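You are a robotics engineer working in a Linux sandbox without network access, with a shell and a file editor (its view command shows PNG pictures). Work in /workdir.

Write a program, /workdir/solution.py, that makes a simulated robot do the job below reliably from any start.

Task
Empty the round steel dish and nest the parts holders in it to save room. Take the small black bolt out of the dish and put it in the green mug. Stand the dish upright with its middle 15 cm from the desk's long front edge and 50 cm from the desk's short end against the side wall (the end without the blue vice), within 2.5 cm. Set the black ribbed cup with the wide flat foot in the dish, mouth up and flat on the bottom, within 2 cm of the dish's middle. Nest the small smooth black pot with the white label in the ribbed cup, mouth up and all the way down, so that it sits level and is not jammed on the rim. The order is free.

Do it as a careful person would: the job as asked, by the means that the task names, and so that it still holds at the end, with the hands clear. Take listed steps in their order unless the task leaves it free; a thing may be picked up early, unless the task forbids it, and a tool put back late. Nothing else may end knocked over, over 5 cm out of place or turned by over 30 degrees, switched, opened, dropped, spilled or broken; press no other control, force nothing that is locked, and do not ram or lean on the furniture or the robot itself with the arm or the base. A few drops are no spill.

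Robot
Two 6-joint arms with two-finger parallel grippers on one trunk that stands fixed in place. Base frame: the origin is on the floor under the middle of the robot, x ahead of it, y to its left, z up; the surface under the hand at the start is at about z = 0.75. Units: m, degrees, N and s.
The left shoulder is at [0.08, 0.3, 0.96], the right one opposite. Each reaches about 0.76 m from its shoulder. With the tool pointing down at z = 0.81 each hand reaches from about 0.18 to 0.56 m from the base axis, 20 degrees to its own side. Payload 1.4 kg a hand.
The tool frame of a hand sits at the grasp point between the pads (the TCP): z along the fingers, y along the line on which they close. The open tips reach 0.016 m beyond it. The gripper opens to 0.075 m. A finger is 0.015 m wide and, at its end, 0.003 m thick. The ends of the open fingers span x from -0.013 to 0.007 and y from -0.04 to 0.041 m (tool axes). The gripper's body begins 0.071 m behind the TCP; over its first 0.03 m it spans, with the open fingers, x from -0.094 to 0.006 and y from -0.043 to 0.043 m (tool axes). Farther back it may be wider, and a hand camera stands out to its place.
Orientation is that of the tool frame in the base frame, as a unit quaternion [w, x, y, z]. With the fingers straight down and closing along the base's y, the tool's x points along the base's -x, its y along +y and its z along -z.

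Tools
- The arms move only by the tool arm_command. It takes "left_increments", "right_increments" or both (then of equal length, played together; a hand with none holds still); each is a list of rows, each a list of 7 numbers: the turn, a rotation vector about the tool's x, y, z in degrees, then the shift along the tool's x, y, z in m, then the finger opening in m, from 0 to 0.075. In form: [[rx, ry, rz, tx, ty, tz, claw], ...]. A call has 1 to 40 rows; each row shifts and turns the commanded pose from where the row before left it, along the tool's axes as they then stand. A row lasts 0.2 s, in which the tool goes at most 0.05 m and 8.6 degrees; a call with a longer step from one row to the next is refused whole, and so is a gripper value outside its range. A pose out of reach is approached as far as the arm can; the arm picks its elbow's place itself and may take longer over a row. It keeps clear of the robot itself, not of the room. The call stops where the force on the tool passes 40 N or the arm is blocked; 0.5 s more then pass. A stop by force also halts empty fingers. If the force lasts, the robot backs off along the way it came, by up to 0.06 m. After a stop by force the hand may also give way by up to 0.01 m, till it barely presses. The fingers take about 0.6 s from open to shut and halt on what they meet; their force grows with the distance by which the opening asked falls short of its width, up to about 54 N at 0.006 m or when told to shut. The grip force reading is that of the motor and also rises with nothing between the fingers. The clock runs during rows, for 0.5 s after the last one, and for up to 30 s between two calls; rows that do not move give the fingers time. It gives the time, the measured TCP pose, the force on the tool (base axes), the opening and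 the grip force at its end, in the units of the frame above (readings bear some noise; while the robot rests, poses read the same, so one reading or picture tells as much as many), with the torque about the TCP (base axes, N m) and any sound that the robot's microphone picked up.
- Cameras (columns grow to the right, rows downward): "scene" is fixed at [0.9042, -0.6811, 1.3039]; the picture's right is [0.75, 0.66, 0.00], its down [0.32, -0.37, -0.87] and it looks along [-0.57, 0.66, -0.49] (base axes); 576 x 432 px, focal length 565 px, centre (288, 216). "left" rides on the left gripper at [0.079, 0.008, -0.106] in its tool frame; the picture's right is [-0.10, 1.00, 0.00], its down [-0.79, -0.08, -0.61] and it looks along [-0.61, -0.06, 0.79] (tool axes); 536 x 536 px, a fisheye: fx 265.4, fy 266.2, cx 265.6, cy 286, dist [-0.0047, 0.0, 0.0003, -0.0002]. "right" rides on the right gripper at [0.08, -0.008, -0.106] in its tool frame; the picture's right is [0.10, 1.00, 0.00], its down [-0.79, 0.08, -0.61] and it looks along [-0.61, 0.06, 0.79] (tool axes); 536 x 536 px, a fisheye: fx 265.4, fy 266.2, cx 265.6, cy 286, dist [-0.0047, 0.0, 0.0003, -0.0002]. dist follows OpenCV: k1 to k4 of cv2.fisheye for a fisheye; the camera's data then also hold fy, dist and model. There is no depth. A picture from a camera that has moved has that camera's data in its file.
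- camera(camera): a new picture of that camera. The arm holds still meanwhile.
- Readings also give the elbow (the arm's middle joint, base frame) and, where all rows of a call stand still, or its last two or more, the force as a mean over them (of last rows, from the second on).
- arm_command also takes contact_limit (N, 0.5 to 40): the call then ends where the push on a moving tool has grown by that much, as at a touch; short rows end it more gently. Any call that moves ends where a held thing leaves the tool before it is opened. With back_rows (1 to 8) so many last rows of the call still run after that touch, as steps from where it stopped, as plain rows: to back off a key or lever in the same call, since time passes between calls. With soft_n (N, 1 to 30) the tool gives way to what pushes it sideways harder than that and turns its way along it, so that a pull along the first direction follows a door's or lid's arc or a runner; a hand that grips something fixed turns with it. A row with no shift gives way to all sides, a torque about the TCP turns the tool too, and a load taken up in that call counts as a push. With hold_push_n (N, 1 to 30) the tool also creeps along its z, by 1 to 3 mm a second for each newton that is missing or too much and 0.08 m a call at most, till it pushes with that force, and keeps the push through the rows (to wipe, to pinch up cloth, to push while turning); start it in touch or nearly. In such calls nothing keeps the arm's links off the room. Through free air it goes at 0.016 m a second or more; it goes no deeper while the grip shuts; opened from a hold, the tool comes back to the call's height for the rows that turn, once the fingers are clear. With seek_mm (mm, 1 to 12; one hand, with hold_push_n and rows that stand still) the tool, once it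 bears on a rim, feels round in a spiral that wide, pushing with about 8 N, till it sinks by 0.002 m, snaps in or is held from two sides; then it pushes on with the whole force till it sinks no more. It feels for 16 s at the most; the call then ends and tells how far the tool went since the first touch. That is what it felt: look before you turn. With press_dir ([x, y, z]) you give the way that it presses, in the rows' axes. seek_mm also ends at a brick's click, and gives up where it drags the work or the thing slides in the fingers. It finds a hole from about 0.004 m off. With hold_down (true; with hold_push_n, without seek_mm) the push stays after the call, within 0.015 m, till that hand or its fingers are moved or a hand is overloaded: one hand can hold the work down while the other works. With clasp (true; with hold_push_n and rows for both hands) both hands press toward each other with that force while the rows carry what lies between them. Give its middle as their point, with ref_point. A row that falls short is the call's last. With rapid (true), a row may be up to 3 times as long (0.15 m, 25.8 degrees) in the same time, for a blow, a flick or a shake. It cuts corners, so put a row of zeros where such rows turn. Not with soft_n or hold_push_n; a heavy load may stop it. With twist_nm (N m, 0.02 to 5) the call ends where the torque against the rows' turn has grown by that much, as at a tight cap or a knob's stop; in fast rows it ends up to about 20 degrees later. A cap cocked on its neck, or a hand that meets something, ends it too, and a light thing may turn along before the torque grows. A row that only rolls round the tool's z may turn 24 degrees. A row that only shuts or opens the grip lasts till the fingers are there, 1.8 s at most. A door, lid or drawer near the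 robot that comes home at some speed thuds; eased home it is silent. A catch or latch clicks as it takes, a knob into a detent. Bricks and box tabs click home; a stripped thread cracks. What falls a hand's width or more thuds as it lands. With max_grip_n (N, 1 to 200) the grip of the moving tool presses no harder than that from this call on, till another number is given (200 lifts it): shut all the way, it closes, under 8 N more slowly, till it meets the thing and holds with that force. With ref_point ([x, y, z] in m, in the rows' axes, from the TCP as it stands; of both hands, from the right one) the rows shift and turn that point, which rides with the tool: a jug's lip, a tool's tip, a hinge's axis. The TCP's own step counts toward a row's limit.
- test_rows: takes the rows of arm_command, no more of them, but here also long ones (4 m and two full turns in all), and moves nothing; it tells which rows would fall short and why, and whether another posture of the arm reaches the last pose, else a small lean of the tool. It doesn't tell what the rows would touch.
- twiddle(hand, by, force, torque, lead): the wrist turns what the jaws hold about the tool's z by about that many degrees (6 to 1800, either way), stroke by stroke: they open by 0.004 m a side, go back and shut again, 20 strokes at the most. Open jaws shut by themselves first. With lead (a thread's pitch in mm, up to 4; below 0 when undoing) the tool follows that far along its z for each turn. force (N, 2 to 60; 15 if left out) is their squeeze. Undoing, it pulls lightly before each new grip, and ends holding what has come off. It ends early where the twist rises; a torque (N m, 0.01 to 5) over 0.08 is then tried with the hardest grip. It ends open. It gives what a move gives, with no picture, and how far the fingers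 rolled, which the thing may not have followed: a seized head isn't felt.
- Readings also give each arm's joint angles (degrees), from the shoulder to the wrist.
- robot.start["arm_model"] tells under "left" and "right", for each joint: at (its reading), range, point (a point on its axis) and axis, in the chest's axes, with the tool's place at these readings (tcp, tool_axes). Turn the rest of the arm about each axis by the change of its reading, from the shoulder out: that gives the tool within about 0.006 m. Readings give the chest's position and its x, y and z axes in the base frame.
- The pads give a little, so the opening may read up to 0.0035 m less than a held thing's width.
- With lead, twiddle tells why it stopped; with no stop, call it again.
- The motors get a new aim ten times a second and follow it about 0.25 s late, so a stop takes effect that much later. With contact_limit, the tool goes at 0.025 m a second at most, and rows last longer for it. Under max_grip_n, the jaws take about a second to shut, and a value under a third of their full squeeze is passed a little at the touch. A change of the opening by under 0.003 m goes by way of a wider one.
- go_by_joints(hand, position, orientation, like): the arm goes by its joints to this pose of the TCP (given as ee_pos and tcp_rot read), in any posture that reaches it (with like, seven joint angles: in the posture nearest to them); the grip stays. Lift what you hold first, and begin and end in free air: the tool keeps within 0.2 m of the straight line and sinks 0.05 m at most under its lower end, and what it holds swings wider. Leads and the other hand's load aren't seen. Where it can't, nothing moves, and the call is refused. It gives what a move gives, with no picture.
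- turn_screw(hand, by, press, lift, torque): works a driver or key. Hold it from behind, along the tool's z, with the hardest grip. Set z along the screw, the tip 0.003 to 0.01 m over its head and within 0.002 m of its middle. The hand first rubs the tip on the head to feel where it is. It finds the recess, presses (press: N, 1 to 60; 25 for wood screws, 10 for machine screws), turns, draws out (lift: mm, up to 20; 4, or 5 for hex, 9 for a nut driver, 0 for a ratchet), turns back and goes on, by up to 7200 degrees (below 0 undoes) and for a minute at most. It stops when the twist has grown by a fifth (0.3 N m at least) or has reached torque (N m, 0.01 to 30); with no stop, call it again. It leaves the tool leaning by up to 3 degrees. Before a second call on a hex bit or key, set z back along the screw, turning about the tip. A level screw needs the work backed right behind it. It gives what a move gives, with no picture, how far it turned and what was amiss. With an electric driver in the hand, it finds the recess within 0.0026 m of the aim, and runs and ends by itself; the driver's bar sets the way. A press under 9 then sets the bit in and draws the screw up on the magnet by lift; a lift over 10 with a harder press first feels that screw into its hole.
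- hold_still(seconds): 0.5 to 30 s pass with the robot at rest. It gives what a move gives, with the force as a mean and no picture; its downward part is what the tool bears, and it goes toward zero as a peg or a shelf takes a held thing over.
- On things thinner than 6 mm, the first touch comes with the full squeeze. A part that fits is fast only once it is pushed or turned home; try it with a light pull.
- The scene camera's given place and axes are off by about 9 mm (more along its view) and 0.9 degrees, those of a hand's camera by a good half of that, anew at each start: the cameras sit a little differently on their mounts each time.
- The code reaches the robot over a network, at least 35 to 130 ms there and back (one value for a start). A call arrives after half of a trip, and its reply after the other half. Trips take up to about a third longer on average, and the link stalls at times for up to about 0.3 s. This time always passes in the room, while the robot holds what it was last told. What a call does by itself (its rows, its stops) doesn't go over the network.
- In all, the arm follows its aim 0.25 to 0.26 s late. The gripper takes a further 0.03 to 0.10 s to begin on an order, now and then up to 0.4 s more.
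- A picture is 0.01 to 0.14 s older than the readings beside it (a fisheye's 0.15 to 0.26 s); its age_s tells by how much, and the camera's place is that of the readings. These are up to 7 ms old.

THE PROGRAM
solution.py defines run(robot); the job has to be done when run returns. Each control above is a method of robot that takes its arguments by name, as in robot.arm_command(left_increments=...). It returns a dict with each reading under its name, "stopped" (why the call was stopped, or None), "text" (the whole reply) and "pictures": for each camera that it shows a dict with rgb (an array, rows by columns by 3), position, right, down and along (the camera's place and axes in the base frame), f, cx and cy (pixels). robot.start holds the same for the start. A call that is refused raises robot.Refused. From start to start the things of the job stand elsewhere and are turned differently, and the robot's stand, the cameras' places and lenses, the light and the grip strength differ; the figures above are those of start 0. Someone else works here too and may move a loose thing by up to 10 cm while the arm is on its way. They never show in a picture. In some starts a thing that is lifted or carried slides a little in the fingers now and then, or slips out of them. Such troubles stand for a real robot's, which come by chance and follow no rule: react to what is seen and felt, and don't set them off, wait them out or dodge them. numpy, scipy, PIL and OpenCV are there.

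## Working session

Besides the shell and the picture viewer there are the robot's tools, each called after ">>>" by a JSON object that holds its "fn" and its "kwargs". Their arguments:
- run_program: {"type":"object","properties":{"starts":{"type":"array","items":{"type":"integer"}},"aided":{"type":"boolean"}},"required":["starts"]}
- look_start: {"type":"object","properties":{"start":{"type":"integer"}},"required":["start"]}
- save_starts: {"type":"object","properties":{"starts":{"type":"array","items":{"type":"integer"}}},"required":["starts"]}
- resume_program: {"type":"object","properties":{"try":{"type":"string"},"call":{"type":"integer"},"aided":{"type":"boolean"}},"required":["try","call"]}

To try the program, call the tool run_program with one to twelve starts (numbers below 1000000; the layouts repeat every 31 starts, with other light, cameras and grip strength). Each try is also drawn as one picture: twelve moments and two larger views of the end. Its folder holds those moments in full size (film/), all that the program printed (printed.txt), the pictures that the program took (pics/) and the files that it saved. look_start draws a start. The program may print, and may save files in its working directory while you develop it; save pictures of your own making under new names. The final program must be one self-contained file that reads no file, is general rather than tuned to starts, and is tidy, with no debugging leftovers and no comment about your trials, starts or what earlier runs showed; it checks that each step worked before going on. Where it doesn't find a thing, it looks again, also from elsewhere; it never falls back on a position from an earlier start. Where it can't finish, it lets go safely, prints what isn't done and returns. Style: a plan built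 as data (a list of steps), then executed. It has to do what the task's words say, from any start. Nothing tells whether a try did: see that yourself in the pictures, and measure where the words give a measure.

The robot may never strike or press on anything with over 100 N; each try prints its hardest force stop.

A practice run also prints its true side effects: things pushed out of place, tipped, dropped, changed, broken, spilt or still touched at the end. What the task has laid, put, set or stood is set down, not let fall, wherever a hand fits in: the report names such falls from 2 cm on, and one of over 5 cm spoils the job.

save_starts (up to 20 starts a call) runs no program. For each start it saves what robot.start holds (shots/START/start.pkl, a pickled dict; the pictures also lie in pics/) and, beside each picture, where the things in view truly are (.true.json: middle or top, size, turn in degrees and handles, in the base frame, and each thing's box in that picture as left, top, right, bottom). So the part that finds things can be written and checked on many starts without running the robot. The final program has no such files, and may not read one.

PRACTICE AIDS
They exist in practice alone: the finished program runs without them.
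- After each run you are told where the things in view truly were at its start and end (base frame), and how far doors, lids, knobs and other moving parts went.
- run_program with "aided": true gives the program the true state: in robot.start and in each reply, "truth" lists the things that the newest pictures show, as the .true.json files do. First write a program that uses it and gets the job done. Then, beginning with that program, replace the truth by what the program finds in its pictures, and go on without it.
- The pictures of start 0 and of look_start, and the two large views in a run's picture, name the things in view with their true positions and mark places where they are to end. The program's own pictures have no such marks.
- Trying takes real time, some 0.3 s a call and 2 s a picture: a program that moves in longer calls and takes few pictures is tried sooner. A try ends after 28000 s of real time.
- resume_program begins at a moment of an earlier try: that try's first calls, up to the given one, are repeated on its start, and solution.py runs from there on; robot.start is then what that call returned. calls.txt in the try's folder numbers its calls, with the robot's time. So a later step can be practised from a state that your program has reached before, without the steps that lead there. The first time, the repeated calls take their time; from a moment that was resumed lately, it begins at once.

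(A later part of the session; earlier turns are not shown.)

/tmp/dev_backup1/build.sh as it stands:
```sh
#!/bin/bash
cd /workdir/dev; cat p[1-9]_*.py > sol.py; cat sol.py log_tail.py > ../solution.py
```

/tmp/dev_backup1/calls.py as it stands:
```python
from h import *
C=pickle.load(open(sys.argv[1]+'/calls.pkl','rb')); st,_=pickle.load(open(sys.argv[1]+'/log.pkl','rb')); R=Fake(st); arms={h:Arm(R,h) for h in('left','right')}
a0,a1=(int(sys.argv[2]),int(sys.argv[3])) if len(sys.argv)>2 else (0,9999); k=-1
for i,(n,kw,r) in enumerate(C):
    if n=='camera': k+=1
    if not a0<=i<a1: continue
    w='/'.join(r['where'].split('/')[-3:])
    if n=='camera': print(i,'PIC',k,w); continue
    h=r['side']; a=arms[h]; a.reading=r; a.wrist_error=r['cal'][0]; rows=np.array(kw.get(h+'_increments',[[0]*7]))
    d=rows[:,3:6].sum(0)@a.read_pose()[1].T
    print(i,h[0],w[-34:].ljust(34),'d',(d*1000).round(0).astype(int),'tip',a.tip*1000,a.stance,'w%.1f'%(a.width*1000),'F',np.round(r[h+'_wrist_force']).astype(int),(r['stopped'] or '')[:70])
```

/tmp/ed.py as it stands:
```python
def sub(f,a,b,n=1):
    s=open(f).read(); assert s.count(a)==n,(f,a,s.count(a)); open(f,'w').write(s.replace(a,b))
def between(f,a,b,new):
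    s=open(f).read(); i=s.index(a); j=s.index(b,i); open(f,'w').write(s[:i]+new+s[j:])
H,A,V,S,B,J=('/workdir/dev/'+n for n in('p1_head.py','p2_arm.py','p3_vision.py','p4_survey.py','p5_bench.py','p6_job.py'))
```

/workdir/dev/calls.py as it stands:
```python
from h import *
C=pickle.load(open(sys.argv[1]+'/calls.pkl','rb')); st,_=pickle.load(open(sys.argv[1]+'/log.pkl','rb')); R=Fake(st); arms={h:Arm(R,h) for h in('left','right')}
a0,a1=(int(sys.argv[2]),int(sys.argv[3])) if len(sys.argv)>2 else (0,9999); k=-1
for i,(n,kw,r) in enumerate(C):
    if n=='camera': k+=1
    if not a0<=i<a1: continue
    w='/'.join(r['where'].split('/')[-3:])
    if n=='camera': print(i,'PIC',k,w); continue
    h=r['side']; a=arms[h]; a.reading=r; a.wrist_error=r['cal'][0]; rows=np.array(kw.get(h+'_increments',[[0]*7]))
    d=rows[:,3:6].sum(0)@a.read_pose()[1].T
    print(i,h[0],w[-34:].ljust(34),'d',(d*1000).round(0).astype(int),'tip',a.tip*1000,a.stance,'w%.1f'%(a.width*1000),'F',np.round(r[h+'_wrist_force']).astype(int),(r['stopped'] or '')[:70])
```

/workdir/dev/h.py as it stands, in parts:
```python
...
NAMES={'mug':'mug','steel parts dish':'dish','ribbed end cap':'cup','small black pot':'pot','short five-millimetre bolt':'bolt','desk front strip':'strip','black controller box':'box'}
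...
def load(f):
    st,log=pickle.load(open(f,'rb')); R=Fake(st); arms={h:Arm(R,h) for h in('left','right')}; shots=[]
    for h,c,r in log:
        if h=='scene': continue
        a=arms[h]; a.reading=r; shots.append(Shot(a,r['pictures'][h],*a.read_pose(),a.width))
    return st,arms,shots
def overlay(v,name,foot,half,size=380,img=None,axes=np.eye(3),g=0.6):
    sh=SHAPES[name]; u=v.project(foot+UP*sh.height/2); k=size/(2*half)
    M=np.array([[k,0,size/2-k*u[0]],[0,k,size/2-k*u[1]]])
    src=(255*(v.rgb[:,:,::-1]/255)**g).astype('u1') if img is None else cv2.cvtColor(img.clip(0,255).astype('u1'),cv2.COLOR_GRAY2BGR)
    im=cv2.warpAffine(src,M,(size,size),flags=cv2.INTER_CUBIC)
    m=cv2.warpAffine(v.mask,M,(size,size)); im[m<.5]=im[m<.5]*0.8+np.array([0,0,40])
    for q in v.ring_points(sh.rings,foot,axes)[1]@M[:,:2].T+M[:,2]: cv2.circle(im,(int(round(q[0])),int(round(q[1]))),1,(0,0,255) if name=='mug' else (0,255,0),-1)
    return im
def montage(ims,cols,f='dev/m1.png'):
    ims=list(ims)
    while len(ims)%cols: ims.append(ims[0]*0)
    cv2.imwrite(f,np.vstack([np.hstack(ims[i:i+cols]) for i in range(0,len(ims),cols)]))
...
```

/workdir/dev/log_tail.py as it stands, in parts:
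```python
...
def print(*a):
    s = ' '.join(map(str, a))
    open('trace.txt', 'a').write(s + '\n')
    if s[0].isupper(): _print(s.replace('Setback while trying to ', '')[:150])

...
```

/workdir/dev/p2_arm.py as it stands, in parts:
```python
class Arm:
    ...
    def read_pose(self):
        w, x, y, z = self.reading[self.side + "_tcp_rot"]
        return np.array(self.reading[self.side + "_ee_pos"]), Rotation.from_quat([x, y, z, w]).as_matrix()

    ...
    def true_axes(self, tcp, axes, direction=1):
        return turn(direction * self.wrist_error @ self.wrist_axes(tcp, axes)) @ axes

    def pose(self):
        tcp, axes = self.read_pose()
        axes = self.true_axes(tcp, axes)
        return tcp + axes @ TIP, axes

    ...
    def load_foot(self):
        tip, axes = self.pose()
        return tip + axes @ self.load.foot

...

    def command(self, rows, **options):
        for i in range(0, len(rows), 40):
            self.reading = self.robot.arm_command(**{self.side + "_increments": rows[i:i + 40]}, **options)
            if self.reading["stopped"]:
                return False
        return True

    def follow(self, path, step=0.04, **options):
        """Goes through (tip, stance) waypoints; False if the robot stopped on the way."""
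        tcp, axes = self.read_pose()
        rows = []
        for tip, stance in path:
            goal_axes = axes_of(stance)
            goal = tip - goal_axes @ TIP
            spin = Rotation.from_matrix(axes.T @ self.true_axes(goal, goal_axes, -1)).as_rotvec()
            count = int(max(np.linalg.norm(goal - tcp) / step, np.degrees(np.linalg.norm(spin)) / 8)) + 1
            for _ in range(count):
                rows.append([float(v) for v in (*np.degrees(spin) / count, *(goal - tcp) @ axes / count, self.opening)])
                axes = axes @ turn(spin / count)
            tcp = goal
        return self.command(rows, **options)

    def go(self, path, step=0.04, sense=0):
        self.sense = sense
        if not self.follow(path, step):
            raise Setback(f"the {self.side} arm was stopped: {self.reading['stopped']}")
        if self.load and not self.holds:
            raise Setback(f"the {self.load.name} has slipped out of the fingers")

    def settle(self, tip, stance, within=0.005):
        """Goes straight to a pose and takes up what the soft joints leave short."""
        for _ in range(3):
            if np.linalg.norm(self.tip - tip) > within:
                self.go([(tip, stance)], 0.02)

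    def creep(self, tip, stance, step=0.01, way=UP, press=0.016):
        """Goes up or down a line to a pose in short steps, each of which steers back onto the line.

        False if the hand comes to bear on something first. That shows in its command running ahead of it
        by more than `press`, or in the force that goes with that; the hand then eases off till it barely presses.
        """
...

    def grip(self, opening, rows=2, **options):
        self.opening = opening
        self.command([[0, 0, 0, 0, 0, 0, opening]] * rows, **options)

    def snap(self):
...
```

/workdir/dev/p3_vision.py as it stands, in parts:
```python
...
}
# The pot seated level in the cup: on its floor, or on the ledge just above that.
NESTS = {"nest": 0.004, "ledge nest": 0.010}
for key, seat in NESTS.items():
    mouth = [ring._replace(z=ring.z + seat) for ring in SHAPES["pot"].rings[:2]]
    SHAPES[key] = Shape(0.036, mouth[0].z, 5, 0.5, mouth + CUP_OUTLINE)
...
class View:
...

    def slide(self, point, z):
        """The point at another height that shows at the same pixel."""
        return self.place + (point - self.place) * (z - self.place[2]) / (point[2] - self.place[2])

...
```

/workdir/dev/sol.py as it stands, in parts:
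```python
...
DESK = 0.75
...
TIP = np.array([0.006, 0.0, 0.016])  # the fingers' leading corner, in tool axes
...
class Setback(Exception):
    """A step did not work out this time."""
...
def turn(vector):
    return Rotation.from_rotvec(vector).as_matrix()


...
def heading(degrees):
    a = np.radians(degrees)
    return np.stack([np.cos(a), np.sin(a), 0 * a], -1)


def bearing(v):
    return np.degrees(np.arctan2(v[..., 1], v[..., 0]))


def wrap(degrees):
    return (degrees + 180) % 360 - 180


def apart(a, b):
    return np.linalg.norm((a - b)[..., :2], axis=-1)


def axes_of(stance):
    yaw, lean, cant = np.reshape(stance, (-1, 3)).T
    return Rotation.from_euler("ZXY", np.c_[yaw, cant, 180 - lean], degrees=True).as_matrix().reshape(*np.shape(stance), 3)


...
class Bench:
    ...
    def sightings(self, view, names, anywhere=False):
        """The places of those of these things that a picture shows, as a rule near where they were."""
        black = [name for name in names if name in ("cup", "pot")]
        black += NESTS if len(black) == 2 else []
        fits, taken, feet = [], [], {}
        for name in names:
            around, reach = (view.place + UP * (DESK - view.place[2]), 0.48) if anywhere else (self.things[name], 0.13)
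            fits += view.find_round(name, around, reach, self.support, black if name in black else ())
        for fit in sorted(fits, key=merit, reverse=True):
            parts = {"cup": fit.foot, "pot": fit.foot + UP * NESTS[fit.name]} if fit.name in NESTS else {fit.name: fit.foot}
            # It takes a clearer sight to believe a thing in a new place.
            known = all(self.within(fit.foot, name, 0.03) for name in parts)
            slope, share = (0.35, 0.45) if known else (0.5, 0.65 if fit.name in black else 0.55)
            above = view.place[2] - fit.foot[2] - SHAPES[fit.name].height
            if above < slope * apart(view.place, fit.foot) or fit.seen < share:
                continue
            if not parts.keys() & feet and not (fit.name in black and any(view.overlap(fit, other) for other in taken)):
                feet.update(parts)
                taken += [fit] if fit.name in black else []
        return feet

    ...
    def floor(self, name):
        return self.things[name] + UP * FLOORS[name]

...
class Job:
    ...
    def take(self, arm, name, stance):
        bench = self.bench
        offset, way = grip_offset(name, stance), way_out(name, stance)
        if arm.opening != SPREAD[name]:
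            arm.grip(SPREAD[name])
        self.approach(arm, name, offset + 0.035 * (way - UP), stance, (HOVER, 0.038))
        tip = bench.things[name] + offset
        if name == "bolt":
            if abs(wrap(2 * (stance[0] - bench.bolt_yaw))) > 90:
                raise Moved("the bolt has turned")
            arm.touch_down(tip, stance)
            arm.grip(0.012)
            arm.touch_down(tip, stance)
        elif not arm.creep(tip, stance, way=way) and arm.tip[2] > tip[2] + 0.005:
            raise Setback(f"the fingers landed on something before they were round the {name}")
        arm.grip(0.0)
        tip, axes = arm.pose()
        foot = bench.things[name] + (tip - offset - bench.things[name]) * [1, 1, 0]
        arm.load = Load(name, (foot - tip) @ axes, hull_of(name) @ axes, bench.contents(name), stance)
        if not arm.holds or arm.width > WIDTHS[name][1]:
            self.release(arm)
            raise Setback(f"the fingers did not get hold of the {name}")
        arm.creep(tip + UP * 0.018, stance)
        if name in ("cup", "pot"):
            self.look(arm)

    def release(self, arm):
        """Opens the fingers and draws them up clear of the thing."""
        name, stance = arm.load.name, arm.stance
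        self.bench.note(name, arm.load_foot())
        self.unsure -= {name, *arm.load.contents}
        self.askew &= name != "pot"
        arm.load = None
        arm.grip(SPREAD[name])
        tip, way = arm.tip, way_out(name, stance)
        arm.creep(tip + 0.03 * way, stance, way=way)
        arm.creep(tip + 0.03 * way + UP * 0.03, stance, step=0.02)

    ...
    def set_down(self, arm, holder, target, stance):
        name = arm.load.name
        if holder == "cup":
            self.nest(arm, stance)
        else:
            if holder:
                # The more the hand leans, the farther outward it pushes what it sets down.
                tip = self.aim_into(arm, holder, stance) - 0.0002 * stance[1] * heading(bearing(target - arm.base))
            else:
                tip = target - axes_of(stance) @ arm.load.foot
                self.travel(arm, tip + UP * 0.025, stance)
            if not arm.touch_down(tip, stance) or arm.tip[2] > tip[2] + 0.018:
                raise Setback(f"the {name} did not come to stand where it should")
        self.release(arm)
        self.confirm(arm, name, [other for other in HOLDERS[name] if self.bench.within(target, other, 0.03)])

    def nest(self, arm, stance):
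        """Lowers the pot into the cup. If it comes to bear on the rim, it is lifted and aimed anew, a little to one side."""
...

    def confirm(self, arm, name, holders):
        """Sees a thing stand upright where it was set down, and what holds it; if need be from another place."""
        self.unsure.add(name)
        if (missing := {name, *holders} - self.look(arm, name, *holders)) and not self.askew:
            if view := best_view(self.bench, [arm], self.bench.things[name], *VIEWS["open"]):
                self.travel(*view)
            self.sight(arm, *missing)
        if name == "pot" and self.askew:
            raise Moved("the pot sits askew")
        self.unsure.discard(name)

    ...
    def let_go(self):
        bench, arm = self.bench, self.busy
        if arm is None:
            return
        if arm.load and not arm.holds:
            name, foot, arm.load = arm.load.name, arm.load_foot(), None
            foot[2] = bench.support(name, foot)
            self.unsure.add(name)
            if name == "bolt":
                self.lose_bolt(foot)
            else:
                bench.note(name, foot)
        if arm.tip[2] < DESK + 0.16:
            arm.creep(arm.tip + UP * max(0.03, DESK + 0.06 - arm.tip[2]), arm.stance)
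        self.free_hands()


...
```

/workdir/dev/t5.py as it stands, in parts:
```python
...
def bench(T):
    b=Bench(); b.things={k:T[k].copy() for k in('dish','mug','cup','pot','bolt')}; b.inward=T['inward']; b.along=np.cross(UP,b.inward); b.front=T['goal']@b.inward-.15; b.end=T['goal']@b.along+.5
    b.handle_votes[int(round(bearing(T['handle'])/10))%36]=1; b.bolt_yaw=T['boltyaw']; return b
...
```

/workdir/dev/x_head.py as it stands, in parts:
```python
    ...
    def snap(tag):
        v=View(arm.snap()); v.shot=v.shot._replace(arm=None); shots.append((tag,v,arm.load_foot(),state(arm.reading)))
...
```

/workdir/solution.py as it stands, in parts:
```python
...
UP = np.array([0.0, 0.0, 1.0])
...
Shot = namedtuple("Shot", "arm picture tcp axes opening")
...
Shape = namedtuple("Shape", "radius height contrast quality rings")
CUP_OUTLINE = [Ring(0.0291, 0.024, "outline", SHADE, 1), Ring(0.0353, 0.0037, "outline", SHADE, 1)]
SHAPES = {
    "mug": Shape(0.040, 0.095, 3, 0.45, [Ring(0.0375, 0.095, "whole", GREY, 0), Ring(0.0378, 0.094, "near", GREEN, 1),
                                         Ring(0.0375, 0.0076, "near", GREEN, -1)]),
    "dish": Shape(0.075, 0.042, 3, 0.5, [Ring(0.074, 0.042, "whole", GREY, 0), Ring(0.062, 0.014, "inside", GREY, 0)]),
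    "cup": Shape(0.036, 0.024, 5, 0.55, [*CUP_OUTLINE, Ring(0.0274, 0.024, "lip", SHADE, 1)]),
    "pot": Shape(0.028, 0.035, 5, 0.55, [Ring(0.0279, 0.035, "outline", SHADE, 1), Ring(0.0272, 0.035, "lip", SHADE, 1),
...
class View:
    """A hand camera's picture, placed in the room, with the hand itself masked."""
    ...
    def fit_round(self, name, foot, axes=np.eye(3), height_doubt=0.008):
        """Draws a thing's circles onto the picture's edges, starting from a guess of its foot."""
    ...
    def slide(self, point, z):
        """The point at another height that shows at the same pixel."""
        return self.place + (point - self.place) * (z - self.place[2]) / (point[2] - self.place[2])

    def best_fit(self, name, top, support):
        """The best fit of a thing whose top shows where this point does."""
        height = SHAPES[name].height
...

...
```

>>> {"fn": "resume_program", "kwargs": {"try": "runs/019_start29", "call": 209, "aided": true}}

```text
start 29: the program ran to its end; ended at 553 s after 277 calls; force stops 0; side effects: black pot is still touched; picture: runs/029_start29/film.png
truly, at the start (base frame, m): short five-millimetre bolt middle [0.46, -0.041, 0.767], turned -90.0 degrees; mug middle [0.4, -0.264, 0.797], turned -74.0 degrees; steel parts dish middle [0.46, -0.03, 0.771], turned -90.0 degrees; desk front strip top [0.445, -0.5, 0.75], turned -90.0 degrees; ribbed end cap middle [0.391, 0.402, 0.762], turned -31.0 degrees; small black pot middle [0.414, 0.308, 0.767], turned -81.0 degrees; cross screwdriver middle [0.615, -0.45, 0.765], turned -82.0 degrees; yellow bolt middle [0.615, -0.59, 0.768], turned -78.0 degrees; yellow nut middle [0.615, -0.59, 0.764], turned -78.0 degrees; vented controller lid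 middle [0.659, -0.022, 0.784], turned -61.0 degrees; black controller box middle [0.666, -0.019, 0.766], turned -69.0 degrees; medium spanner middle [0.73, -0.52, 0.754], turned -28.0 degrees; big silver bolt middle [0.65, -0.65, 0.771], turned -78.0 degrees; big silver nut middle [0.65, -0.65, 0.765], turned -78.0 degrees; medium eight-millimetre bolt middle [0.608, 0.273, 0.755], turned -80.0 degrees
truly, at the end (base frame, m): mug middle [0.4, -0.264, 0.797], turned -74.0 degrees; steel parts dish middle [0.472, 0.155, 0.771], turned -68.0 degrees; desk front strip top [0.445, -0.5, 0.75], turned -90.0 degrees; ribbed end cap middle [0.469, 0.157, 0.776], turned -55.0 degrees; small black pot middle [0.469, 0.157, 0.786], turned -105.0 degrees; medium eight-millimetre bolt middle [0.608, 0.273, 0.755], turned -80.0 degrees; controller power button middle [0.628, 0.01, 0.768], slid to -0.0 (shut 0.0, open 0.002); vented controller lid middle [0.659, -0.022, 0.784], turned -61.0 degrees; black controller box middle [0.666, -0.019, 0.766], turned -69.0 degrees; long six-millimetre bolt middle [0.745, 0.163, 0.754], turned 110.0 degrees; black controller box cord middle [0.767, 0.228, 0.764]; controller plug middle [0.868, 0.35, 0.88], turned -90.0 degrees
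truly, parts that move: controller power button slides from 0 (shut) to 2 (open) mm: -0 at the start, -0 to -0 on the way, -0 at the end
z 5 hung 12 | none 0 set 4 ->0/1  ([-1, 2], 1) Fz 5
z 0 hung 0 | none 0 set -6 ->3/-5  ([-1, 1], 1) Fz 1
z 3 hung 4 | none 0 set 8 ->5/9  ([-1, 2], 1) Fz 2
z 5 hung 10 | none 0 set -10 ->5/-10  ([-2, 2], 1) Fz 4
z 5 hung 10 | cant 6 set 7 ->4/6 1/1(-3.0) 0/0(-3.1) 1/0(-3.0) 0/0(-3.0) ([-1, 5], 1) Fz 1
z 0 hung 0 | lean 6 set -8 ->4/-7 1/-1(-3.2) 1/-1(-3.2) 1/-1(-3.2) 0/-1(-3.6) ([-2, 5], 1) Fz 0
z 0 hung 0 | cant 3 set -7 ->2/-5 0/-1(-2.2) 0/0(-1.9) 0/-1(-1.8) 0/-1(-1.9) ([0, 2], 0) Fz 3
z 0 hung 4 | lean 3 set 7 ->4/6 3/5(-1.0) 2/3(-1.7) 0/1(-3.3) 0/0(-3.2) ([-3, 2], 1) Fz 1
z 0 hung 0 | diag 6 set 7 ->4/7 4/5(-0.7) 3/3(-2.0) 1/0(-3.6) 0/-1(-3.9) ([-1, 4], 1) Fz 1
z 0 hung 0 | cant 6 set -9 ->4/-8 3/-5(-1.3) 1/-1(-3.5) 1/-1(-3.5) 0/-1(-3.6) ([-2, 4], 1) Fz 3
z 0 hung 0 | lean 6 set 10 ->5/8 5/8(-0.2) 4/7(-0.1) 4/6(-0.4) 4/5(-0.8) ([0, 1], 1) Fz 2
z 4 hung 4 | none 0 set 2 ->1/1  ([-3, 2], 2) Fz 2
```

```bash
cd /workdir && cp dev/good_022.py solution.py && cat > dev/t35.py <<'EOF'
from h import *
seats=np.arange(0,19,1.0)
for s in seats:
    mouth=[r._replace(z=r.z+s/1000) for r in SHAPES['pot'].rings[:2]]; SHAPES[s]=Shape(0.036,mouth[0].z,5,0.5,mouth+CUP_OUTLINE)
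out=[];ims=[]
for tag,d,foot,s in pickle.load(open(sys.argv[1]+'/held.pkl','rb')):
    v=View.__new__(View); v.__dict__=dict(d,shot=Shot(*d['shot']))
    f0=v.best_fit('pot',foot+UP*0.035,foot[2]); top=f0.foot+UP*.035
    F=[max((v.fit_round(k,v.slide(top,top[2]+dz)-UP*SHAPES[k].height) for dz in (-.004,0,.004)),key=lambda f:f.quality) for k in seats]
    q=np.array([f.quality for f in F]); b=gaussian_filter1d(q,1).argmax()
    out.append((s[0],int(seats[b]),int(q.max()*100),int((q.max()-q.min())*100),tag[0]))
    if len(ims)<3: ims.append(overlay(v,seats[b],F[b].foot,110,450))
print(sorted(out)); montage(ims,3)
EOF
python3 dev/t35.py runs/029_start29
```

```text
[(0, 4, 66, 20, 'd'), (0, 4, 66, 22, 'd'), (0, 4, 68, 23, 'd'), (0, 4, 68, 24, 'd'), (0, 4, 69, 24, 'd'), (0, 4, 69, 24, 'd'), (0, 4, 69, 25, 'd'), (0, 4, 71, 25, 'd'), (1, 5, 63, 18, 'd'), (2, 6, 64, 18, 'd'), (3, 6, 65, 19, 'd'), (3, 6, 66, 20, 'd'), (4, 7, 65, 18, 'u'), (4, 7, 65, 21, 'd'), (4, 7, 66, 21, 'd'), (4, 7, 66, 21, 'd'), (4, 7, 70, 21, 'd'), (4, 8, 64, 20, 'd'), (4, 8, 68, 23, 'd'), (4, 9, 58, 21, 'u'), (5, 8, 63, 19, 'd'), (5, 8, 65, 20, 'd'), (5, 8, 66, 19, 'd'), (5, 8, 66, 20, 'd'), (5, 8, 66, 22, 'd'), (5, 8, 66, 30, 'u'), (5, 8, 67, 22, 'd'), (5, 9, 61, 19, 'u'), (6, 16, 43, 8, 'u'), (7, 2, 55, 11, 'u'), (9, 0, 43, 6, 'u'), (10, 0, 42, 4, 'u'), (12, 14, 59, 21, 'u'), (13, 2, 38, 5, 'u'), (14, 5, 41, 5, 'u'), (14, 16, 60, 21, 'u')]
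```

View /workdir/dev/m1.png

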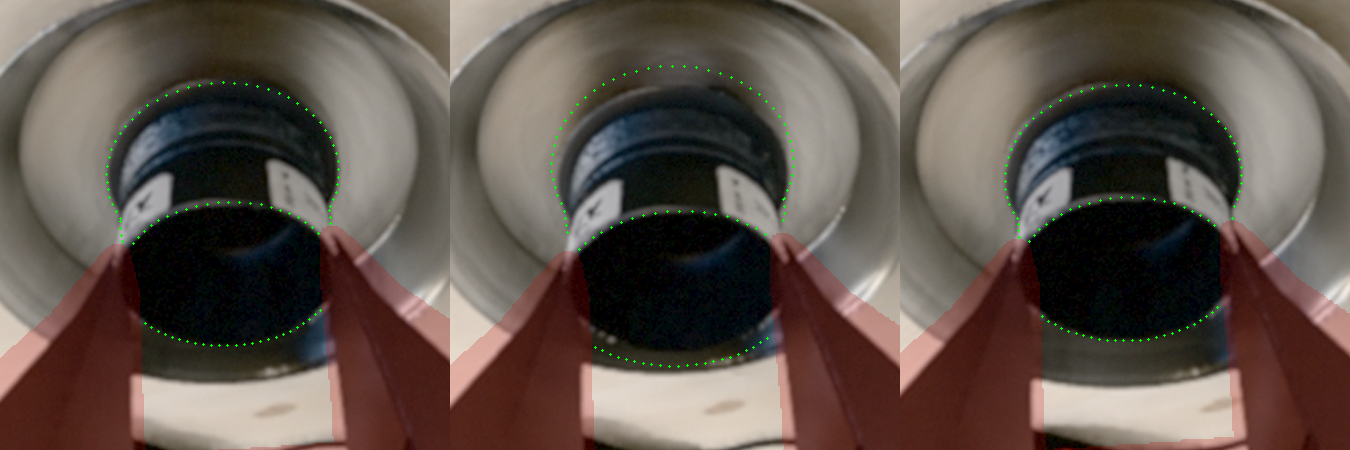

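```bash
cd /workdir && python3 - <<'EOF'
exec(open('/tmp/ed.py').read())
between(V,'# The pot seated level in the cup','    mouth = [ring','''# The pot standing level in the cup, with its foot at each of these heights above the cup's.
SEATS = {f"nest {mm}": mm / 1000 for mm in range(1, 13)}
NESTS = ("nest 4", "nest 9")  # on the cup's floor, and bound just above it
for key, seat in SEATS.items():
''')
sub(B,'UP * NESTS[fit.name]','UP * SEATS[fit.name]')
sub(V,'''    def slide(self, point, z):''','''    def shows_seated(self, foot):
        """Whether the pot, with its foot near this point, is right down on the cup's floor."""
        rise = UP * SHAPES["pot"].height
        top = self.best_fit("pot", foot + rise, foot[2]).foot + rise
        tops = [self.slide(top, top[2] + dz) for dz in (-0.004, 0, 0.004)]
        quality = [max(self.fit_round(name, top - UP * SHAPES[name].height).quality for top in tops) for name in SEATS]
        return max(quality) > 0.5 and list(SEATS.values())[gaussian_filter1d(quality, 1).argmax()] < 0.0055

    def slide(self, point, z):''')
between(A,'    def command(self','    def settle(','''    def command(self, rows, **options):
        """Plays rows of a turn and a shift, till they end or the robot stops."""
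        rows = [[float(value) for value in (*row, self.opening)] for row in rows]
        for i in range(0, len(rows), 40):
            self.reading = self.robot.arm_command(**{self.side + "_increments": rows[i:i + 40]}, **options)
            if self.reading["stopped"]:
                break

    def check(self):
        if self.reading["stopped"]:
            raise Setback(f"the {self.side} arm was stopped: {self.reading['stopped']}")
        if self.load and not self.holds:
            raise Setback(f"the {self.load.name} has slipped out of the fingers")

    def go(self, path, step=0.04, sense=0):
        """Goes through (tip, stance) waypoints."""
        tcp, axes = self.read_pose()
        rows = []
        for tip, stance in path:
            goal_axes = axes_of(stance)
            goal = tip - goal_axes @ TIP
            spin = Rotation.from_matrix(axes.T @ self.true_axes(goal, goal_axes, -1)).as_rotvec()
            count = int(max(np.linalg.norm(goal - tcp) / step, np.degrees(np.linalg.norm(spin)) / 8)) + 1
            for _ in range(count):
                rows.append([*np.degrees(spin) / count, *(goal - tcp) @ axes / count])
                axes = axes @ turn(spin / count)
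            tcp = goal
        self.sense = sense
        self.command(rows)
        self.check()

    def rock(self, degrees=6, times=5):
        """Rocks the load on its foot, toward each finger in turn."""
        swing = heading(self.stance[0]) @ self.pose()[1] * degrees / 2
        rows = [[*sign * swing, 0, 0, 0] for sign in (1, 1, -1, -1, -1, -1, 1, 1) * times]
        self.command(rows, ref_point=(self.load.foot + TIP).tolist())
        self.check()

    def wait(self, seconds):
        self.reading = self.robot.hold_still(seconds=seconds)

''')
sub(A,'''    def grip(self, opening, rows=2, **options):
        self.opening = opening
        self.command([[0, 0, 0, 0, 0, 0, opening]] * rows, **options)
''','''    def grip(self, opening, rows=2):
        self.opening = opening
        self.command(np.zeros((rows, 6)))
''')
sub(J,'''        arm.creep(tip + UP * 0.018, stance)
        if name in''','''        self.lift(arm, 0.018, stance)
        if name in''')
sub(J,'''    def release(self, arm):''','''    def lift(self, arm, height, stance):
        """Raises a hand. If it holds the pot in the cup, the cup gets time to slide off before it can fall far."""
        tip = arm.tip
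        if arm.load and arm.load.name == "pot" and np.linalg.norm(arm.load_foot() - self.bench.floor("cup")) < 0.018:
            arm.creep(tip + UP * 0.007, stance, step=0.006)
            arm.wait(20)
        if arm.tip[2] < tip[2] + height:
            arm.creep(tip + UP * height, stance)

    def release(self, arm):''')
sub(J,'''            arm.creep(arm.tip + UP * max(0.03, DESK + 0.06 - arm.tip[2]), arm.stance)
''','''            self.lift(arm, max(0.03, DESK + 0.06 - arm.tip[2]), arm.stance)
''')
sub(J,'''            self.nest(arm, stance)
''','''            self.nest(arm, stance)
            self.seat(arm, stance)
''')
sub(J,'''    def confirm(self''','''    def seat(self, arm, stance):
        """Rocks the pot down to the cup's floor, till it is seen there or felt to be well below where it was bound.

        At some turns the two bind too hard for that; the pot is then lifted, turned a little and lowered again.
        """
        twist, heights = np.copysign(13, wrap(bearing(arm.tip - arm.base) - stance[0])), []
        for _ in range(5):
            if heights:
                foot = arm.load_foot()
                self.lift(arm, 0.007, stance)
                stance, twist = stance + [twist, 0, 0], -twist
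                tip = foot - axes_of(stance) @ arm.load.foot
                arm.go([(tip + UP * (arm.tip[2] - tip[2]), stance)], sense=1)
                arm.creep(tip - UP * 0.02, stance, step=0.004, press=0.011)
                if arm.tip[2] > tip[2] + 0.009:
                    raise Setback("the pot did not go down into the cup again")
            for _ in range(2):
                arm.rock()
                heights.append(arm.tip[2])
                if View(arm.snap()).shows_seated(arm.load_foot()) or heights[-1] < max(heights) - 0.004:
                    return
        print("The pot is in the cup, but could not be seen to reach its floor.")

    def confirm(self''')
EOF
grep -n "follow" dev/p[1-6]_*.py dev/log_tail.py | cut -c1-100; bash dev/build.sh; cat > dev/t36.py <<'EOF'
# seating: true depth after each rock, and the cup's drift
from h import *
for run in sys.argv[1:]:
    C=pickle.load(open(run+'/calls.pkl','rb')); out=[]; prev=None
    for i,(n,k,r) in enumerate(C):
        if n=='camera' or 'truth' not in r: continue
        T={NAMES.get(t['name']):t for t in r['truth'] if 'centre' in t}
        if not {'pot','cup','dish'}<=set(T): continue
        p,c,d=T['pot'],T['cup'],T['dish']; s='%d/%d'%(round((p['centre'][2]-c['centre'][2])*1000)-9,round((p['yaw']-c['yaw']+12.86)%25.714-12.86)); off=apart(np.array(c['centre']),np.array(d['centre']))*1000
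        z=r[r['side']+'_ee_pos'][2]*1000 if r['side'] else 0
        if 'rock' in r['where']:
            if 'rock' not in prev[0]: out.append('| %s o%.0f z%.1f'%prev[1:])
            out.append('> %s z%.1f'%(s,z))
        if n=='hold_still': out.append('wait '+s)
        prev=(r['where'],s,off,z)
    print(run[5:],' '.join(out),'= %s o%.0f'%prev[1:3])
EOF
```

```text
dev/p5_bench.py:244:    """The way by which the open fingers leave a thing, for each unit of height:
dev/log_tail.py:15:            where = '/'.join(w for w in where[::-1] if w not in ('command', 'foll
```

>>> {"fn": "run_program", "kwargs": {"starts": [29,32,44,58,65,27], "aided": true}}

```text
start 29: the program ran to its end; ended at 344 s after 294 calls; force stops 0; side effects: none; picture: runs/030_start29/film.png
truly, at the start (base frame, m): short five-millimetre bolt middle [0.46, -0.041, 0.767], turned -90.0 degrees; mug middle [0.4, -0.264, 0.797], turned -74.0 degrees; steel parts dish middle [0.46, -0.03, 0.771], turned -90.0 degrees; desk front strip top [0.445, -0.5, 0.75], turned -90.0 degrees; ribbed end cap middle [0.391, 0.402, 0.762], turned -31.0 degrees; small black pot middle [0.414, 0.308, 0.767], turned -81.0 degrees; cross screwdriver middle [0.615, -0.45, 0.765], turned -82.0 degrees; yellow bolt middle [0.615, -0.59, 0.768], turned -78.0 degrees; yellow nut middle [0.615, -0.59, 0.764], turned -78.0 degrees; vented controller lid middle [0.659, -0.022, 0.784], turned -61.0 degrees; black controller box middle [0.666, -0.019, 0.766], turned -69.0 degrees; medium spanner middle [0.73, -0.52, 0.754], turned -28.0 degrees; big silver bolt middle [0.65, -0.65, 0.771], turned -78.0 degrees; big silver nut middle [0.65, -0.65, 0.765], turned -78.0 degrees; medium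 eight-millimetre bolt middle [0.608, 0.273, 0.755], turned -80.0 degrees
truly, at the end (base frame, m): mug middle [0.4, -0.264, 0.797], turned -74.0 degrees; steel parts dish middle [0.476, 0.155, 0.771], turned -65.0 degrees; desk front strip top [0.445, -0.5, 0.75], turned -90.0 degrees; ribbed end cap middle [0.472, 0.161, 0.776], turned -62.0 degrees; small black pot middle [0.472, 0.161, 0.785], turned -87.0 degrees; medium eight-millimetre bolt middle [0.608, 0.273, 0.755], turned -80.0 degrees; cross screwdriver middle [0.615, -0.45, 0.765], turned -82.0 degrees
truly, parts that move: controller power button slides from 0 (shut) to 2 (open) mm: -0 at the start, -0 to -0 on the way, -0 at the end
All done.

start 32: the program ran to its end; ended at 303 s after 279 calls; force stops 0; side effects: none; picture: runs/030_start32/film.png
truly, at the start (base frame, m): short five-millimetre bolt middle [0.51, -0.091, 0.767], turned -90.0 degrees; mug middle [0.521, -0.288, 0.797], turned -106.0 degrees; steel parts dish middle [0.51, -0.08, 0.771], turned -90.0 degrees; desk front strip top [0.495, -0.55, 0.75], turned -90.0 degrees; ribbed end cap middle [0.566, 0.252, 0.762], turned 51.0 degrees; small black pot middle [0.435, 0.286, 0.767], turned 64.0 degrees; medium eight-millimetre bolt middle [0.658, 0.223, 0.755], turned -80.0 degrees; cross screwdriver middle [0.665, -0.5, 0.765], turned -82.0 degrees; long eight-millimetre bolt middle [0.651, 0.513, 0.755], turned -100.0 degrees; short eight-millimetre bolt middle [0.716, 0.499, 0.755], turned -60.0 degrees; vented controller lid middle [0.709, -0.072, 0.784], turned -61.0 degrees; black controller box middle [0.716, -0.069, 0.766], turned -69.0 degrees; yellow bolt middle [0.665, -0.64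, 0.768], turned -78.0 degrees; yellow nut middle [0.665, -0.64, 0.764], turned -78.0 degrees
truly, at the end (base frame, m): mug middle [0.521, -0.288, 0.797], turned -106.0 degrees; steel parts dish middle [0.521, 0.1, 0.771], turned -76.0 degrees; desk front strip top [0.495, -0.55, 0.75], turned -90.0 degrees; ribbed end cap middle [0.525, 0.099, 0.776], turned 18.0 degrees; small black pot middle [0.525, 0.099, 0.785], turned 44.0 degrees
truly, parts that move: controller power button slides from 0 (shut) to 2 (open) mm: -0 at the start, -0 to -0 on the way, -0 at the end
set the ribbed cup in the dish: the fingers landed on something before they were round the cup
All done.

start 44: the program ran to its end; ended at 275 s after 264 calls; force stops 0; side effects: none; picture: runs/030_start44/film.png
truly, at the start (base frame, m): short five-millimetre bolt middle [0.51, -0.091, 0.767], turned -90.0 degrees; mug middle [0.457, -0.239, 0.797], turned -78.0 degrees; steel parts dish middle [0.51, -0.08, 0.771], turned -90.0 degrees; desk front strip top [0.495, -0.55, 0.75], turned -90.0 degrees; ribbed end cap middle [0.557, 0.397, 0.762], turned 68.0 degrees; small black pot middle [0.449, 0.271, 0.767], turned -156.0 degrees; cross screwdriver middle [0.665, -0.5, 0.765], turned -82.0 degrees; vented controller lid middle [0.709, -0.072, 0.784], turned -61.0 degrees; black controller box middle [0.716, -0.069, 0.766], turned -69.0 degrees
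truly, at the end (base frame, m): mug middle [0.457, -0.239, 0.797], turned -78.0 degrees; steel parts dish middle [0.522, 0.103, 0.771], turned -69.0 degrees; desk front strip top [0.495, -0.55, 0.75], turned -90.0 degrees; ribbed end cap middle [0.513, 0.102, 0.776], turned 30.0 degrees; small black pot middle [0.513, 0.102, 0.785], turned -176.0 degrees
truly, parts that move: controller power button slides from 0 (shut) to 2 (open) mm: -0 at the start, -0 to -0 on the way, -0 at the end
All done.

start 58: the program ran to its end; ended at 268 s after 237 calls; force stops 0; side effects: none; picture: runs/030_start58/film.png
truly, at the start (base frame, m): short five-millimetre bolt middle [0.56, -0.041, 0.767], turned -90.0 degrees; mug middle [0.51, -0.272, 0.797], turned -155.0 degrees; steel parts dish middle [0.56, -0.03, 0.771], turned -90.0 degrees; desk front strip top [0.545, -0.5, 0.75], turned -90.0 degrees; ribbed end cap middle [0.537, 0.385, 0.762], turned -100.0 degrees; small black pot middle [0.448, 0.292, 0.767], turned 4.0 degrees; cross screwdriver middle [0.715, -0.45, 0.765], turned -82.0 degrees
truly, at the end (base frame, m): mug middle [0.51, -0.272, 0.797], turned -155.0 degrees; steel parts dish middle [0.568, 0.154, 0.771], turned -71.0 degrees; desk front strip top [0.545, -0.5, 0.75], turned -90.0 degrees; ribbed end cap middle [0.566, 0.156, 0.776], turned -122.0 degrees; small black pot middle [0.566, 0.156, 0.785], turned -19.0 degrees
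truly, parts that move: controller power button slides from 0 (shut) to 2 (open) mm: -0 at the start, -0 to -0 on the way, -0 at the end
All done.

start 65: the program ran to its end; ended at 347 s after 321 calls; force stops 0; side effects: none; picture: runs/030_start65/film.png
truly, at the start (base frame, m): short five-millimetre bolt middle [0.56, -0.041, 0.767], turned -90.0 degrees; mug middle [0.476, -0.192, 0.797], turned 126.0 degrees; steel parts dish middle [0.56, -0.03, 0.771], turned -90.0 degrees; desk front strip top [0.545, -0.5, 0.75], turned -90.0 degrees; ribbed end cap middle [0.599, 0.308, 0.762], turned -113.0 degrees; small black pot middle [0.476, 0.397, 0.767], turned 121.0 degrees; cross screwdriver middle [0.715, -0.45, 0.765], turned -82.0 degrees; yellow bolt middle [0.715, -0.59, 0.768], turned -78.0 degrees; yellow nut middle [0.715, -0.59, 0.764], turned -78.0 degrees
truly, at the end (base frame, m): mug middle [0.476, -0.192, 0.797], turned 126.0 degrees; steel parts dish middle [0.571, 0.157, 0.771], turned -71.0 degrees; desk front strip top [0.545, -0.5, 0.75], turned -90.0 degrees; ribbed end cap middle [0.569, 0.16, 0.776], turned -146.0 degrees; small black pot middle [0.569, 0.16, 0.785], turned 86.0 degrees
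truly, parts that move: controller power button slides from 0 (shut) to 2 (open) mm: -0 at the start, -0 to -0 on the way, -0 at the end
put the bolt in the mug: the fingers did not get hold of the bolt
put the bolt in the mug: the bolt is not where it was
All done.

start 27: the program ran to its end; ended at 471 s after 362 calls; force stops 0; side effects: none; picture: runs/030_start27/film.png
truly, at the start (base frame, m): short five-millimetre bolt middle [0.56, -0.041, 0.767], turned -90.0 degrees; mug middle [0.51, -0.272, 0.797], turned -155.0 degrees; steel parts dish middle [0.56, -0.03, 0.771], turned -90.0 degrees; desk front strip top [0.545, -0.5, 0.75], turned -90.0 degrees; ribbed end cap middle [0.537, 0.385, 0.762], turned -100.0 degrees; small black pot middle [0.448, 0.292, 0.767], turned 4.0 degrees; cross screwdriver middle [0.715, -0.45, 0.765], turned -82.0 degrees
truly, at the end (base frame, m): mug middle [0.51, -0.272, 0.797], turned -155.0 degrees; steel parts dish middle [0.567, 0.15, 0.771], turned -72.0 degrees; desk front strip top [0.545, -0.5, 0.75], turned -90.0 degrees; ribbed end cap middle [0.574, 0.146, 0.776], turned -131.0 degrees; small black pot middle [0.574, 0.146, 0.785], turned -3.0 degrees
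truly, parts that move: controller power button slides from 0 (shut) to 2 (open) mm: -0 at the start, -0 to -0 on the way, -0 at the end
nest the pot in the cup: the pot did not go down into the cup again
All done.
```

```bash
cd /workdir; python3 dev/t36.py runs/030_*; python3 dev/ev.py runs/030_*; python3 - <<'EOF'
import pickle
for run in ('030_start27','030_start32','030_start65'):
    C=pickle.load(open('runs/'+run+'/calls.pkl','rb'))
    print(run,[(i,r['where'][-25:]) for i,(n,k,r) in enumerate(C) if 'recover' in r['where'] and 'recover' not in C[i-1][2]['where']])
EOF
```

```text
030_start27 | 5/10 o3 z810.4 > 5/11 z810.4 > 5/10 z809.8 wait 13/8 | 5/9 o4 z810.3 > 5/9 z810.6 > 5/9 z810.2 wait 13/8 | 2/-5 o8 z808.2 > 1/0 z806.6 = 0/-1 o8
030_start29 | 5/11 o11 z810.5 > 5/11 z810.4 > 5/11 z810.7 wait 11/10 | 0/0 o9 z805.6 > 0/0 z805.7 = 0/1 o7
030_start32 | 3/-5 o3 z812.8 > 0/0 z810.2 = 0/0 o4
030_start44 | 1/-2 o7 z804.9 > 1/0 z805.6 = 0/0 o9
030_start58 | 5/9 o3 z812.1 > 3/6 z810.9 > 0/0 z808.2 = 0/0 o3
030_start65 | 4/-6 o3 z803.3 > 1/0 z800.7 = 0/1 o4
030_start27 dish [-3, 0] spot [-2, 0] cup 8 pot 0 z4 t0 bolt 9 z760 | 
030_start29 dish [6, 5] spot [1, 6] cup 7 pot 0 z4 t0 bolt 21 z760 | 
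030_start32 dish [1, 0] spot [-4, -2] cup 4 pot 0 z4 t0 bolt 16 z760 | 18:cup [31, 36, 0] t0; 19:cup [16, 14, 0] t0
030_start44 dish [2, 3] spot [-1, 4] cup 9 pot 0 z4 t0 bolt 17 z760 | 
030_start58 dish [-2, 4] spot [-2, 1] cup 3 pot 0 z4 t0 bolt 15 z760 | 
030_start65 dish [1, 7] spot [5, 5] cup 4 pot 0 z4 t0 bolt 24 z760 | 
030_start27 [(234, 'recover/let_go/lift/creep')]
030_start32 [(146, 'recover/let_go/lift/creep')]
030_start65 [(61, 'recover/let_go/lift/creep')]
```

```bash
cd /workdir && python3 dev/calls.py runs/030_start27 218 235 | cut -c1-150; python3 dev/calls.py runs/030_start32 128 148 | cut -c1-150; python3 - <<'EOF'
import pickle,numpy as np
for run,a,b in (('030_start27',218,235),('030_start32',128,148)):
    C=pickle.load(open('runs/'+run+'/calls.pkl','rb')); prev=None
    for i in range(a,b):
        T={t['name']:t for t in C[i][2].get('truth',[]) if 'centre' in t}
        s=[(np.round(np.array(T[k]['centre'])*1000).astype(int).tolist(),T[k]['tilt']) for k in (('ribbed end cap','small black pot') if a>200 else ('ribbed end cap',)) if k in T]
        if s!=prev: print(i,s,end='; ')
        prev=s
    print()
EOF
```

```text
218 l seat/lift/creep                    d [1 0 6] tip [558.2 149.5 793.8] [-19.8  25.1  -0. ] w54.3 F [-3  2  1] 
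219 l seat/lift/creep                    d [2 0 6] tip [556.2 150.2 795.7] [-20.3  23.7  -0. ] w54.3 F [-6  3  0] 
220 l seat/lift/creep                    d [3 0 5] tip [557.8 150.3 796.9] [-20.3  24.    0. ] w54.3 F [-2  1  0] 
221 l seat/lift/creep                    d [2 0 4] tip [560.7 148.5 796. ] [-19.9  25.   -0. ] w54.3 F [-1  1  0] 
222 l seat/lift/creep                    d [-1  1  5] tip [560.6 150.1 798.1] [-19.8  25.    0.1] w54.3 F [ 8 -2 -2] 
223 l seat/lift/creep                    d [-1  0  3] tip [560.  149.5 800.9] [-19.9  25.   -0. ] w54.3 F [ 4 -1 -2] 
224 l seat/lift/wait                     d [0 0 0] tip [559.7 149.6 801.8] [-19.9  25.   -0. ] w54.5 F [ 3 -2 -2] 
225 l play/set_down/seat                 d [ 1 -2  0] tip [558.5 150.  802.1] [-7.4 24.8 -0.5] w54.5 F [-1  2 -1] 
226 l set_down/seat/creep                d [ 2 -2 -4] tip [561.2 147.9 805.4] [-7.1 25.5 -0.1] w54.5 F [-5  2  0] 
227 l set_down/seat/creep                d [-1  0 -4] tip [562.7 147.7 805.7] [-6.9 25.6  0.3] w54.5 F [-6  2  1] 
228 l set_down/seat/creep                d [-2  1 -4] tip [562.9 147.3 805.5] [-6.9 25.6  0.1] w54.5 F [-3  1  2] 
229 l set_down/seat/creep                d [-2  1 -4] tip [563.  147.2 805.2] [-6.8 25.6 -0. ] w54.5 F [-4  1  2] 
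230 l set_down/seat/creep                d [-2  1 -4] tip [562.9 147.7 805. ] [-6.8 25.6 -0.1] w54.5 F [-2  0  3] 
231 l set_down/seat/creep                d [-2  1 -4] tip [563.1 147.3 804.5] [-7.  25.6 -0.1] w54.5 F [-1  0  4] 
232 l set_down/seat/creep                d [-3  1 -4] tip [563.1 147.9 804.2] [-7.1 25.7 -0.1] w54.5 F [-1  0  6] 
233 l set_down/seat/creep                d [ 8 -3 11] tip [566.6 145.9 803.5] [-6.8 27.8 -0.3] w54.5 F [-2  0  3] 
234 l let_go/lift/creep                  d [ 0  0 10] tip [561.6 147.4 802.6] [-6.8 26.6 -0.1] w54.5 F [1 1 0] 
128 l set_down/release/creep             d [-1  0 10] tip [466.4  53.1 832.6] [-50.3  20.   22.3] w33.8 F [ 3 -1 -2] 
129 PIC 16 set_down/confirm/look
130 l play/take/grip                     d [0 0 0] tip [466.6  52.8 833.6] [-50.3  19.9  22.3] w74.6 F [ 0  1 -2] 
131 l take/approach/travel               d [ 16 225 -32] tip [559.8 253.1 860. ] [-10.1  21.5  -0.1] w74.6 F [4 0 0] 
132 l approach/travel/settle             d [ -1   0 -12] tip [558.3 252.9 848.7] [-9.7 20.2 -0.2] w74.6 F [1 0 1] 
133 PIC 17 approach/sight/look
134 l take/approach/creep                d [  6   0 -10] tip [560.8 252.4 835.4] [-9.9 19.3 -0.4] w74.6 F [-8  0 -1] 
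135 l take/approach/creep                d [  3   1 -10] tip [568.9 252.1 829.5] [-10.   20.8  -0.1] w74.6 F [0 0 1] 
136 l take/approach/creep                d [ -5   1 -10] tip [563.5 252.  817.5] [-10.1  20.   -0.1] w74.6 F [-4  0  1] 
137 l take/approach/creep                d [  1   1 -10] tip [565.5 252.2 811. ] [-10.1  20.3  -0. ] w74.6 F [-6  0  0] 
138 l take/approach/creep                d [ -1   1 -10] tip [563.5 253.6 800.3] [-10.1  19.9   0. ] w74.6 F [-2  0  3] 
139 PIC 18 approach/sight/look
140 l play/take/creep                    d [  2   2 -10] tip [564.  256.1 789.6] [-10.1  19.6  -0. ] w74.6 F [-2  0  2] 
141 l play/take/creep                    d [  1  -1 -10] tip [566.5 255.  782. ] [-10.1  19.8   0. ] w74.6 F [-6  0  2] 
142 l play/take/creep                    d [ -1   0 -10] tip [567.5 255.6 772.6] [-10.1  20.7  -0. ] w74.6 F [-1 -1  3] 
143 l play/take/creep                    d [ -2   0 -10] tip [567.6 254.6 771.9] [-10.2  20.8   0.1] w74.5 F [0 0 5] 
144 l play/take/creep                    d [ -2   1 -10] tip [569.6 255.6 770.9] [-9.9 21.2  0.3] w74.5 F [-7  0  8] 
145 l play/take/creep                    d [ 3  0 15] tip [570.7 255.6 771.5] [-9.8 21.9  0.4] w74.5 F [-1  0  5] 
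146 l let_go/lift/creep                  d [ 0  0 10] tip [570.2 255.9 772.7] [-9.8 21.8  0.4] w74.6 F [ 4 -1 -1] 
147 l let_go/lift/creep                  d [ 1  0 10] tip [557.6 256.1 771.1] [-9.9 18.9  0.2] w74.6 F [-1  1 -3] 
218 [([561, 151, 776], 1), ([562, 151, 790], 1)]; 219 [([559, 152, 778], 2), ([559, 152, 792], 2)]; 220 [([560, 151, 779], 2), ([560, 151, 793], 2)]; 221 [([563, 150, 778], 1), ([564, 150, 792], 1)]; 222 [([563, 151, 779], 1), ([563, 150, 794], 1)]; 223 [([563, 151, 782], 1), ([563, 151, 797], 1)]; 224 [([562, 151, 776], 0), ([563, 150, 798], 1)]; 225 [([561, 151, 776], 0), ([562, 152, 798], 1)]; 226 [([563, 151, 776], 0), ([565, 150, 802], 1)]; 227 [([563, 151, 776], 0), ([566, 150, 802], 1)]; 228 [([564, 150, 776], 0), ([566, 149, 802], 1)]; 231 [([564, 150, 777], 1), ([567, 149, 802], 1)]; 232 [([564, 150, 776], 1), ([567, 149, 802], 1)]; 233 [([569, 149, 776], 1), ([570, 148, 801], 2)]; 234 [([566, 149, 776], 0), ([565, 150, 799], 1)]; 
128 [([566, 252, 762], 0)]; 138 [([592, 282, 762], 0)]; 139 [([597, 288, 762], 0)]; 140 [([608, 301, 762], 0)]; 142 [([609, 301, 762], 0)]; 143 [([610, 301, 762], 0)]; 144 [([612, 302, 762], 0)]; 145 [([613, 302, 762], 0)]; 
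```

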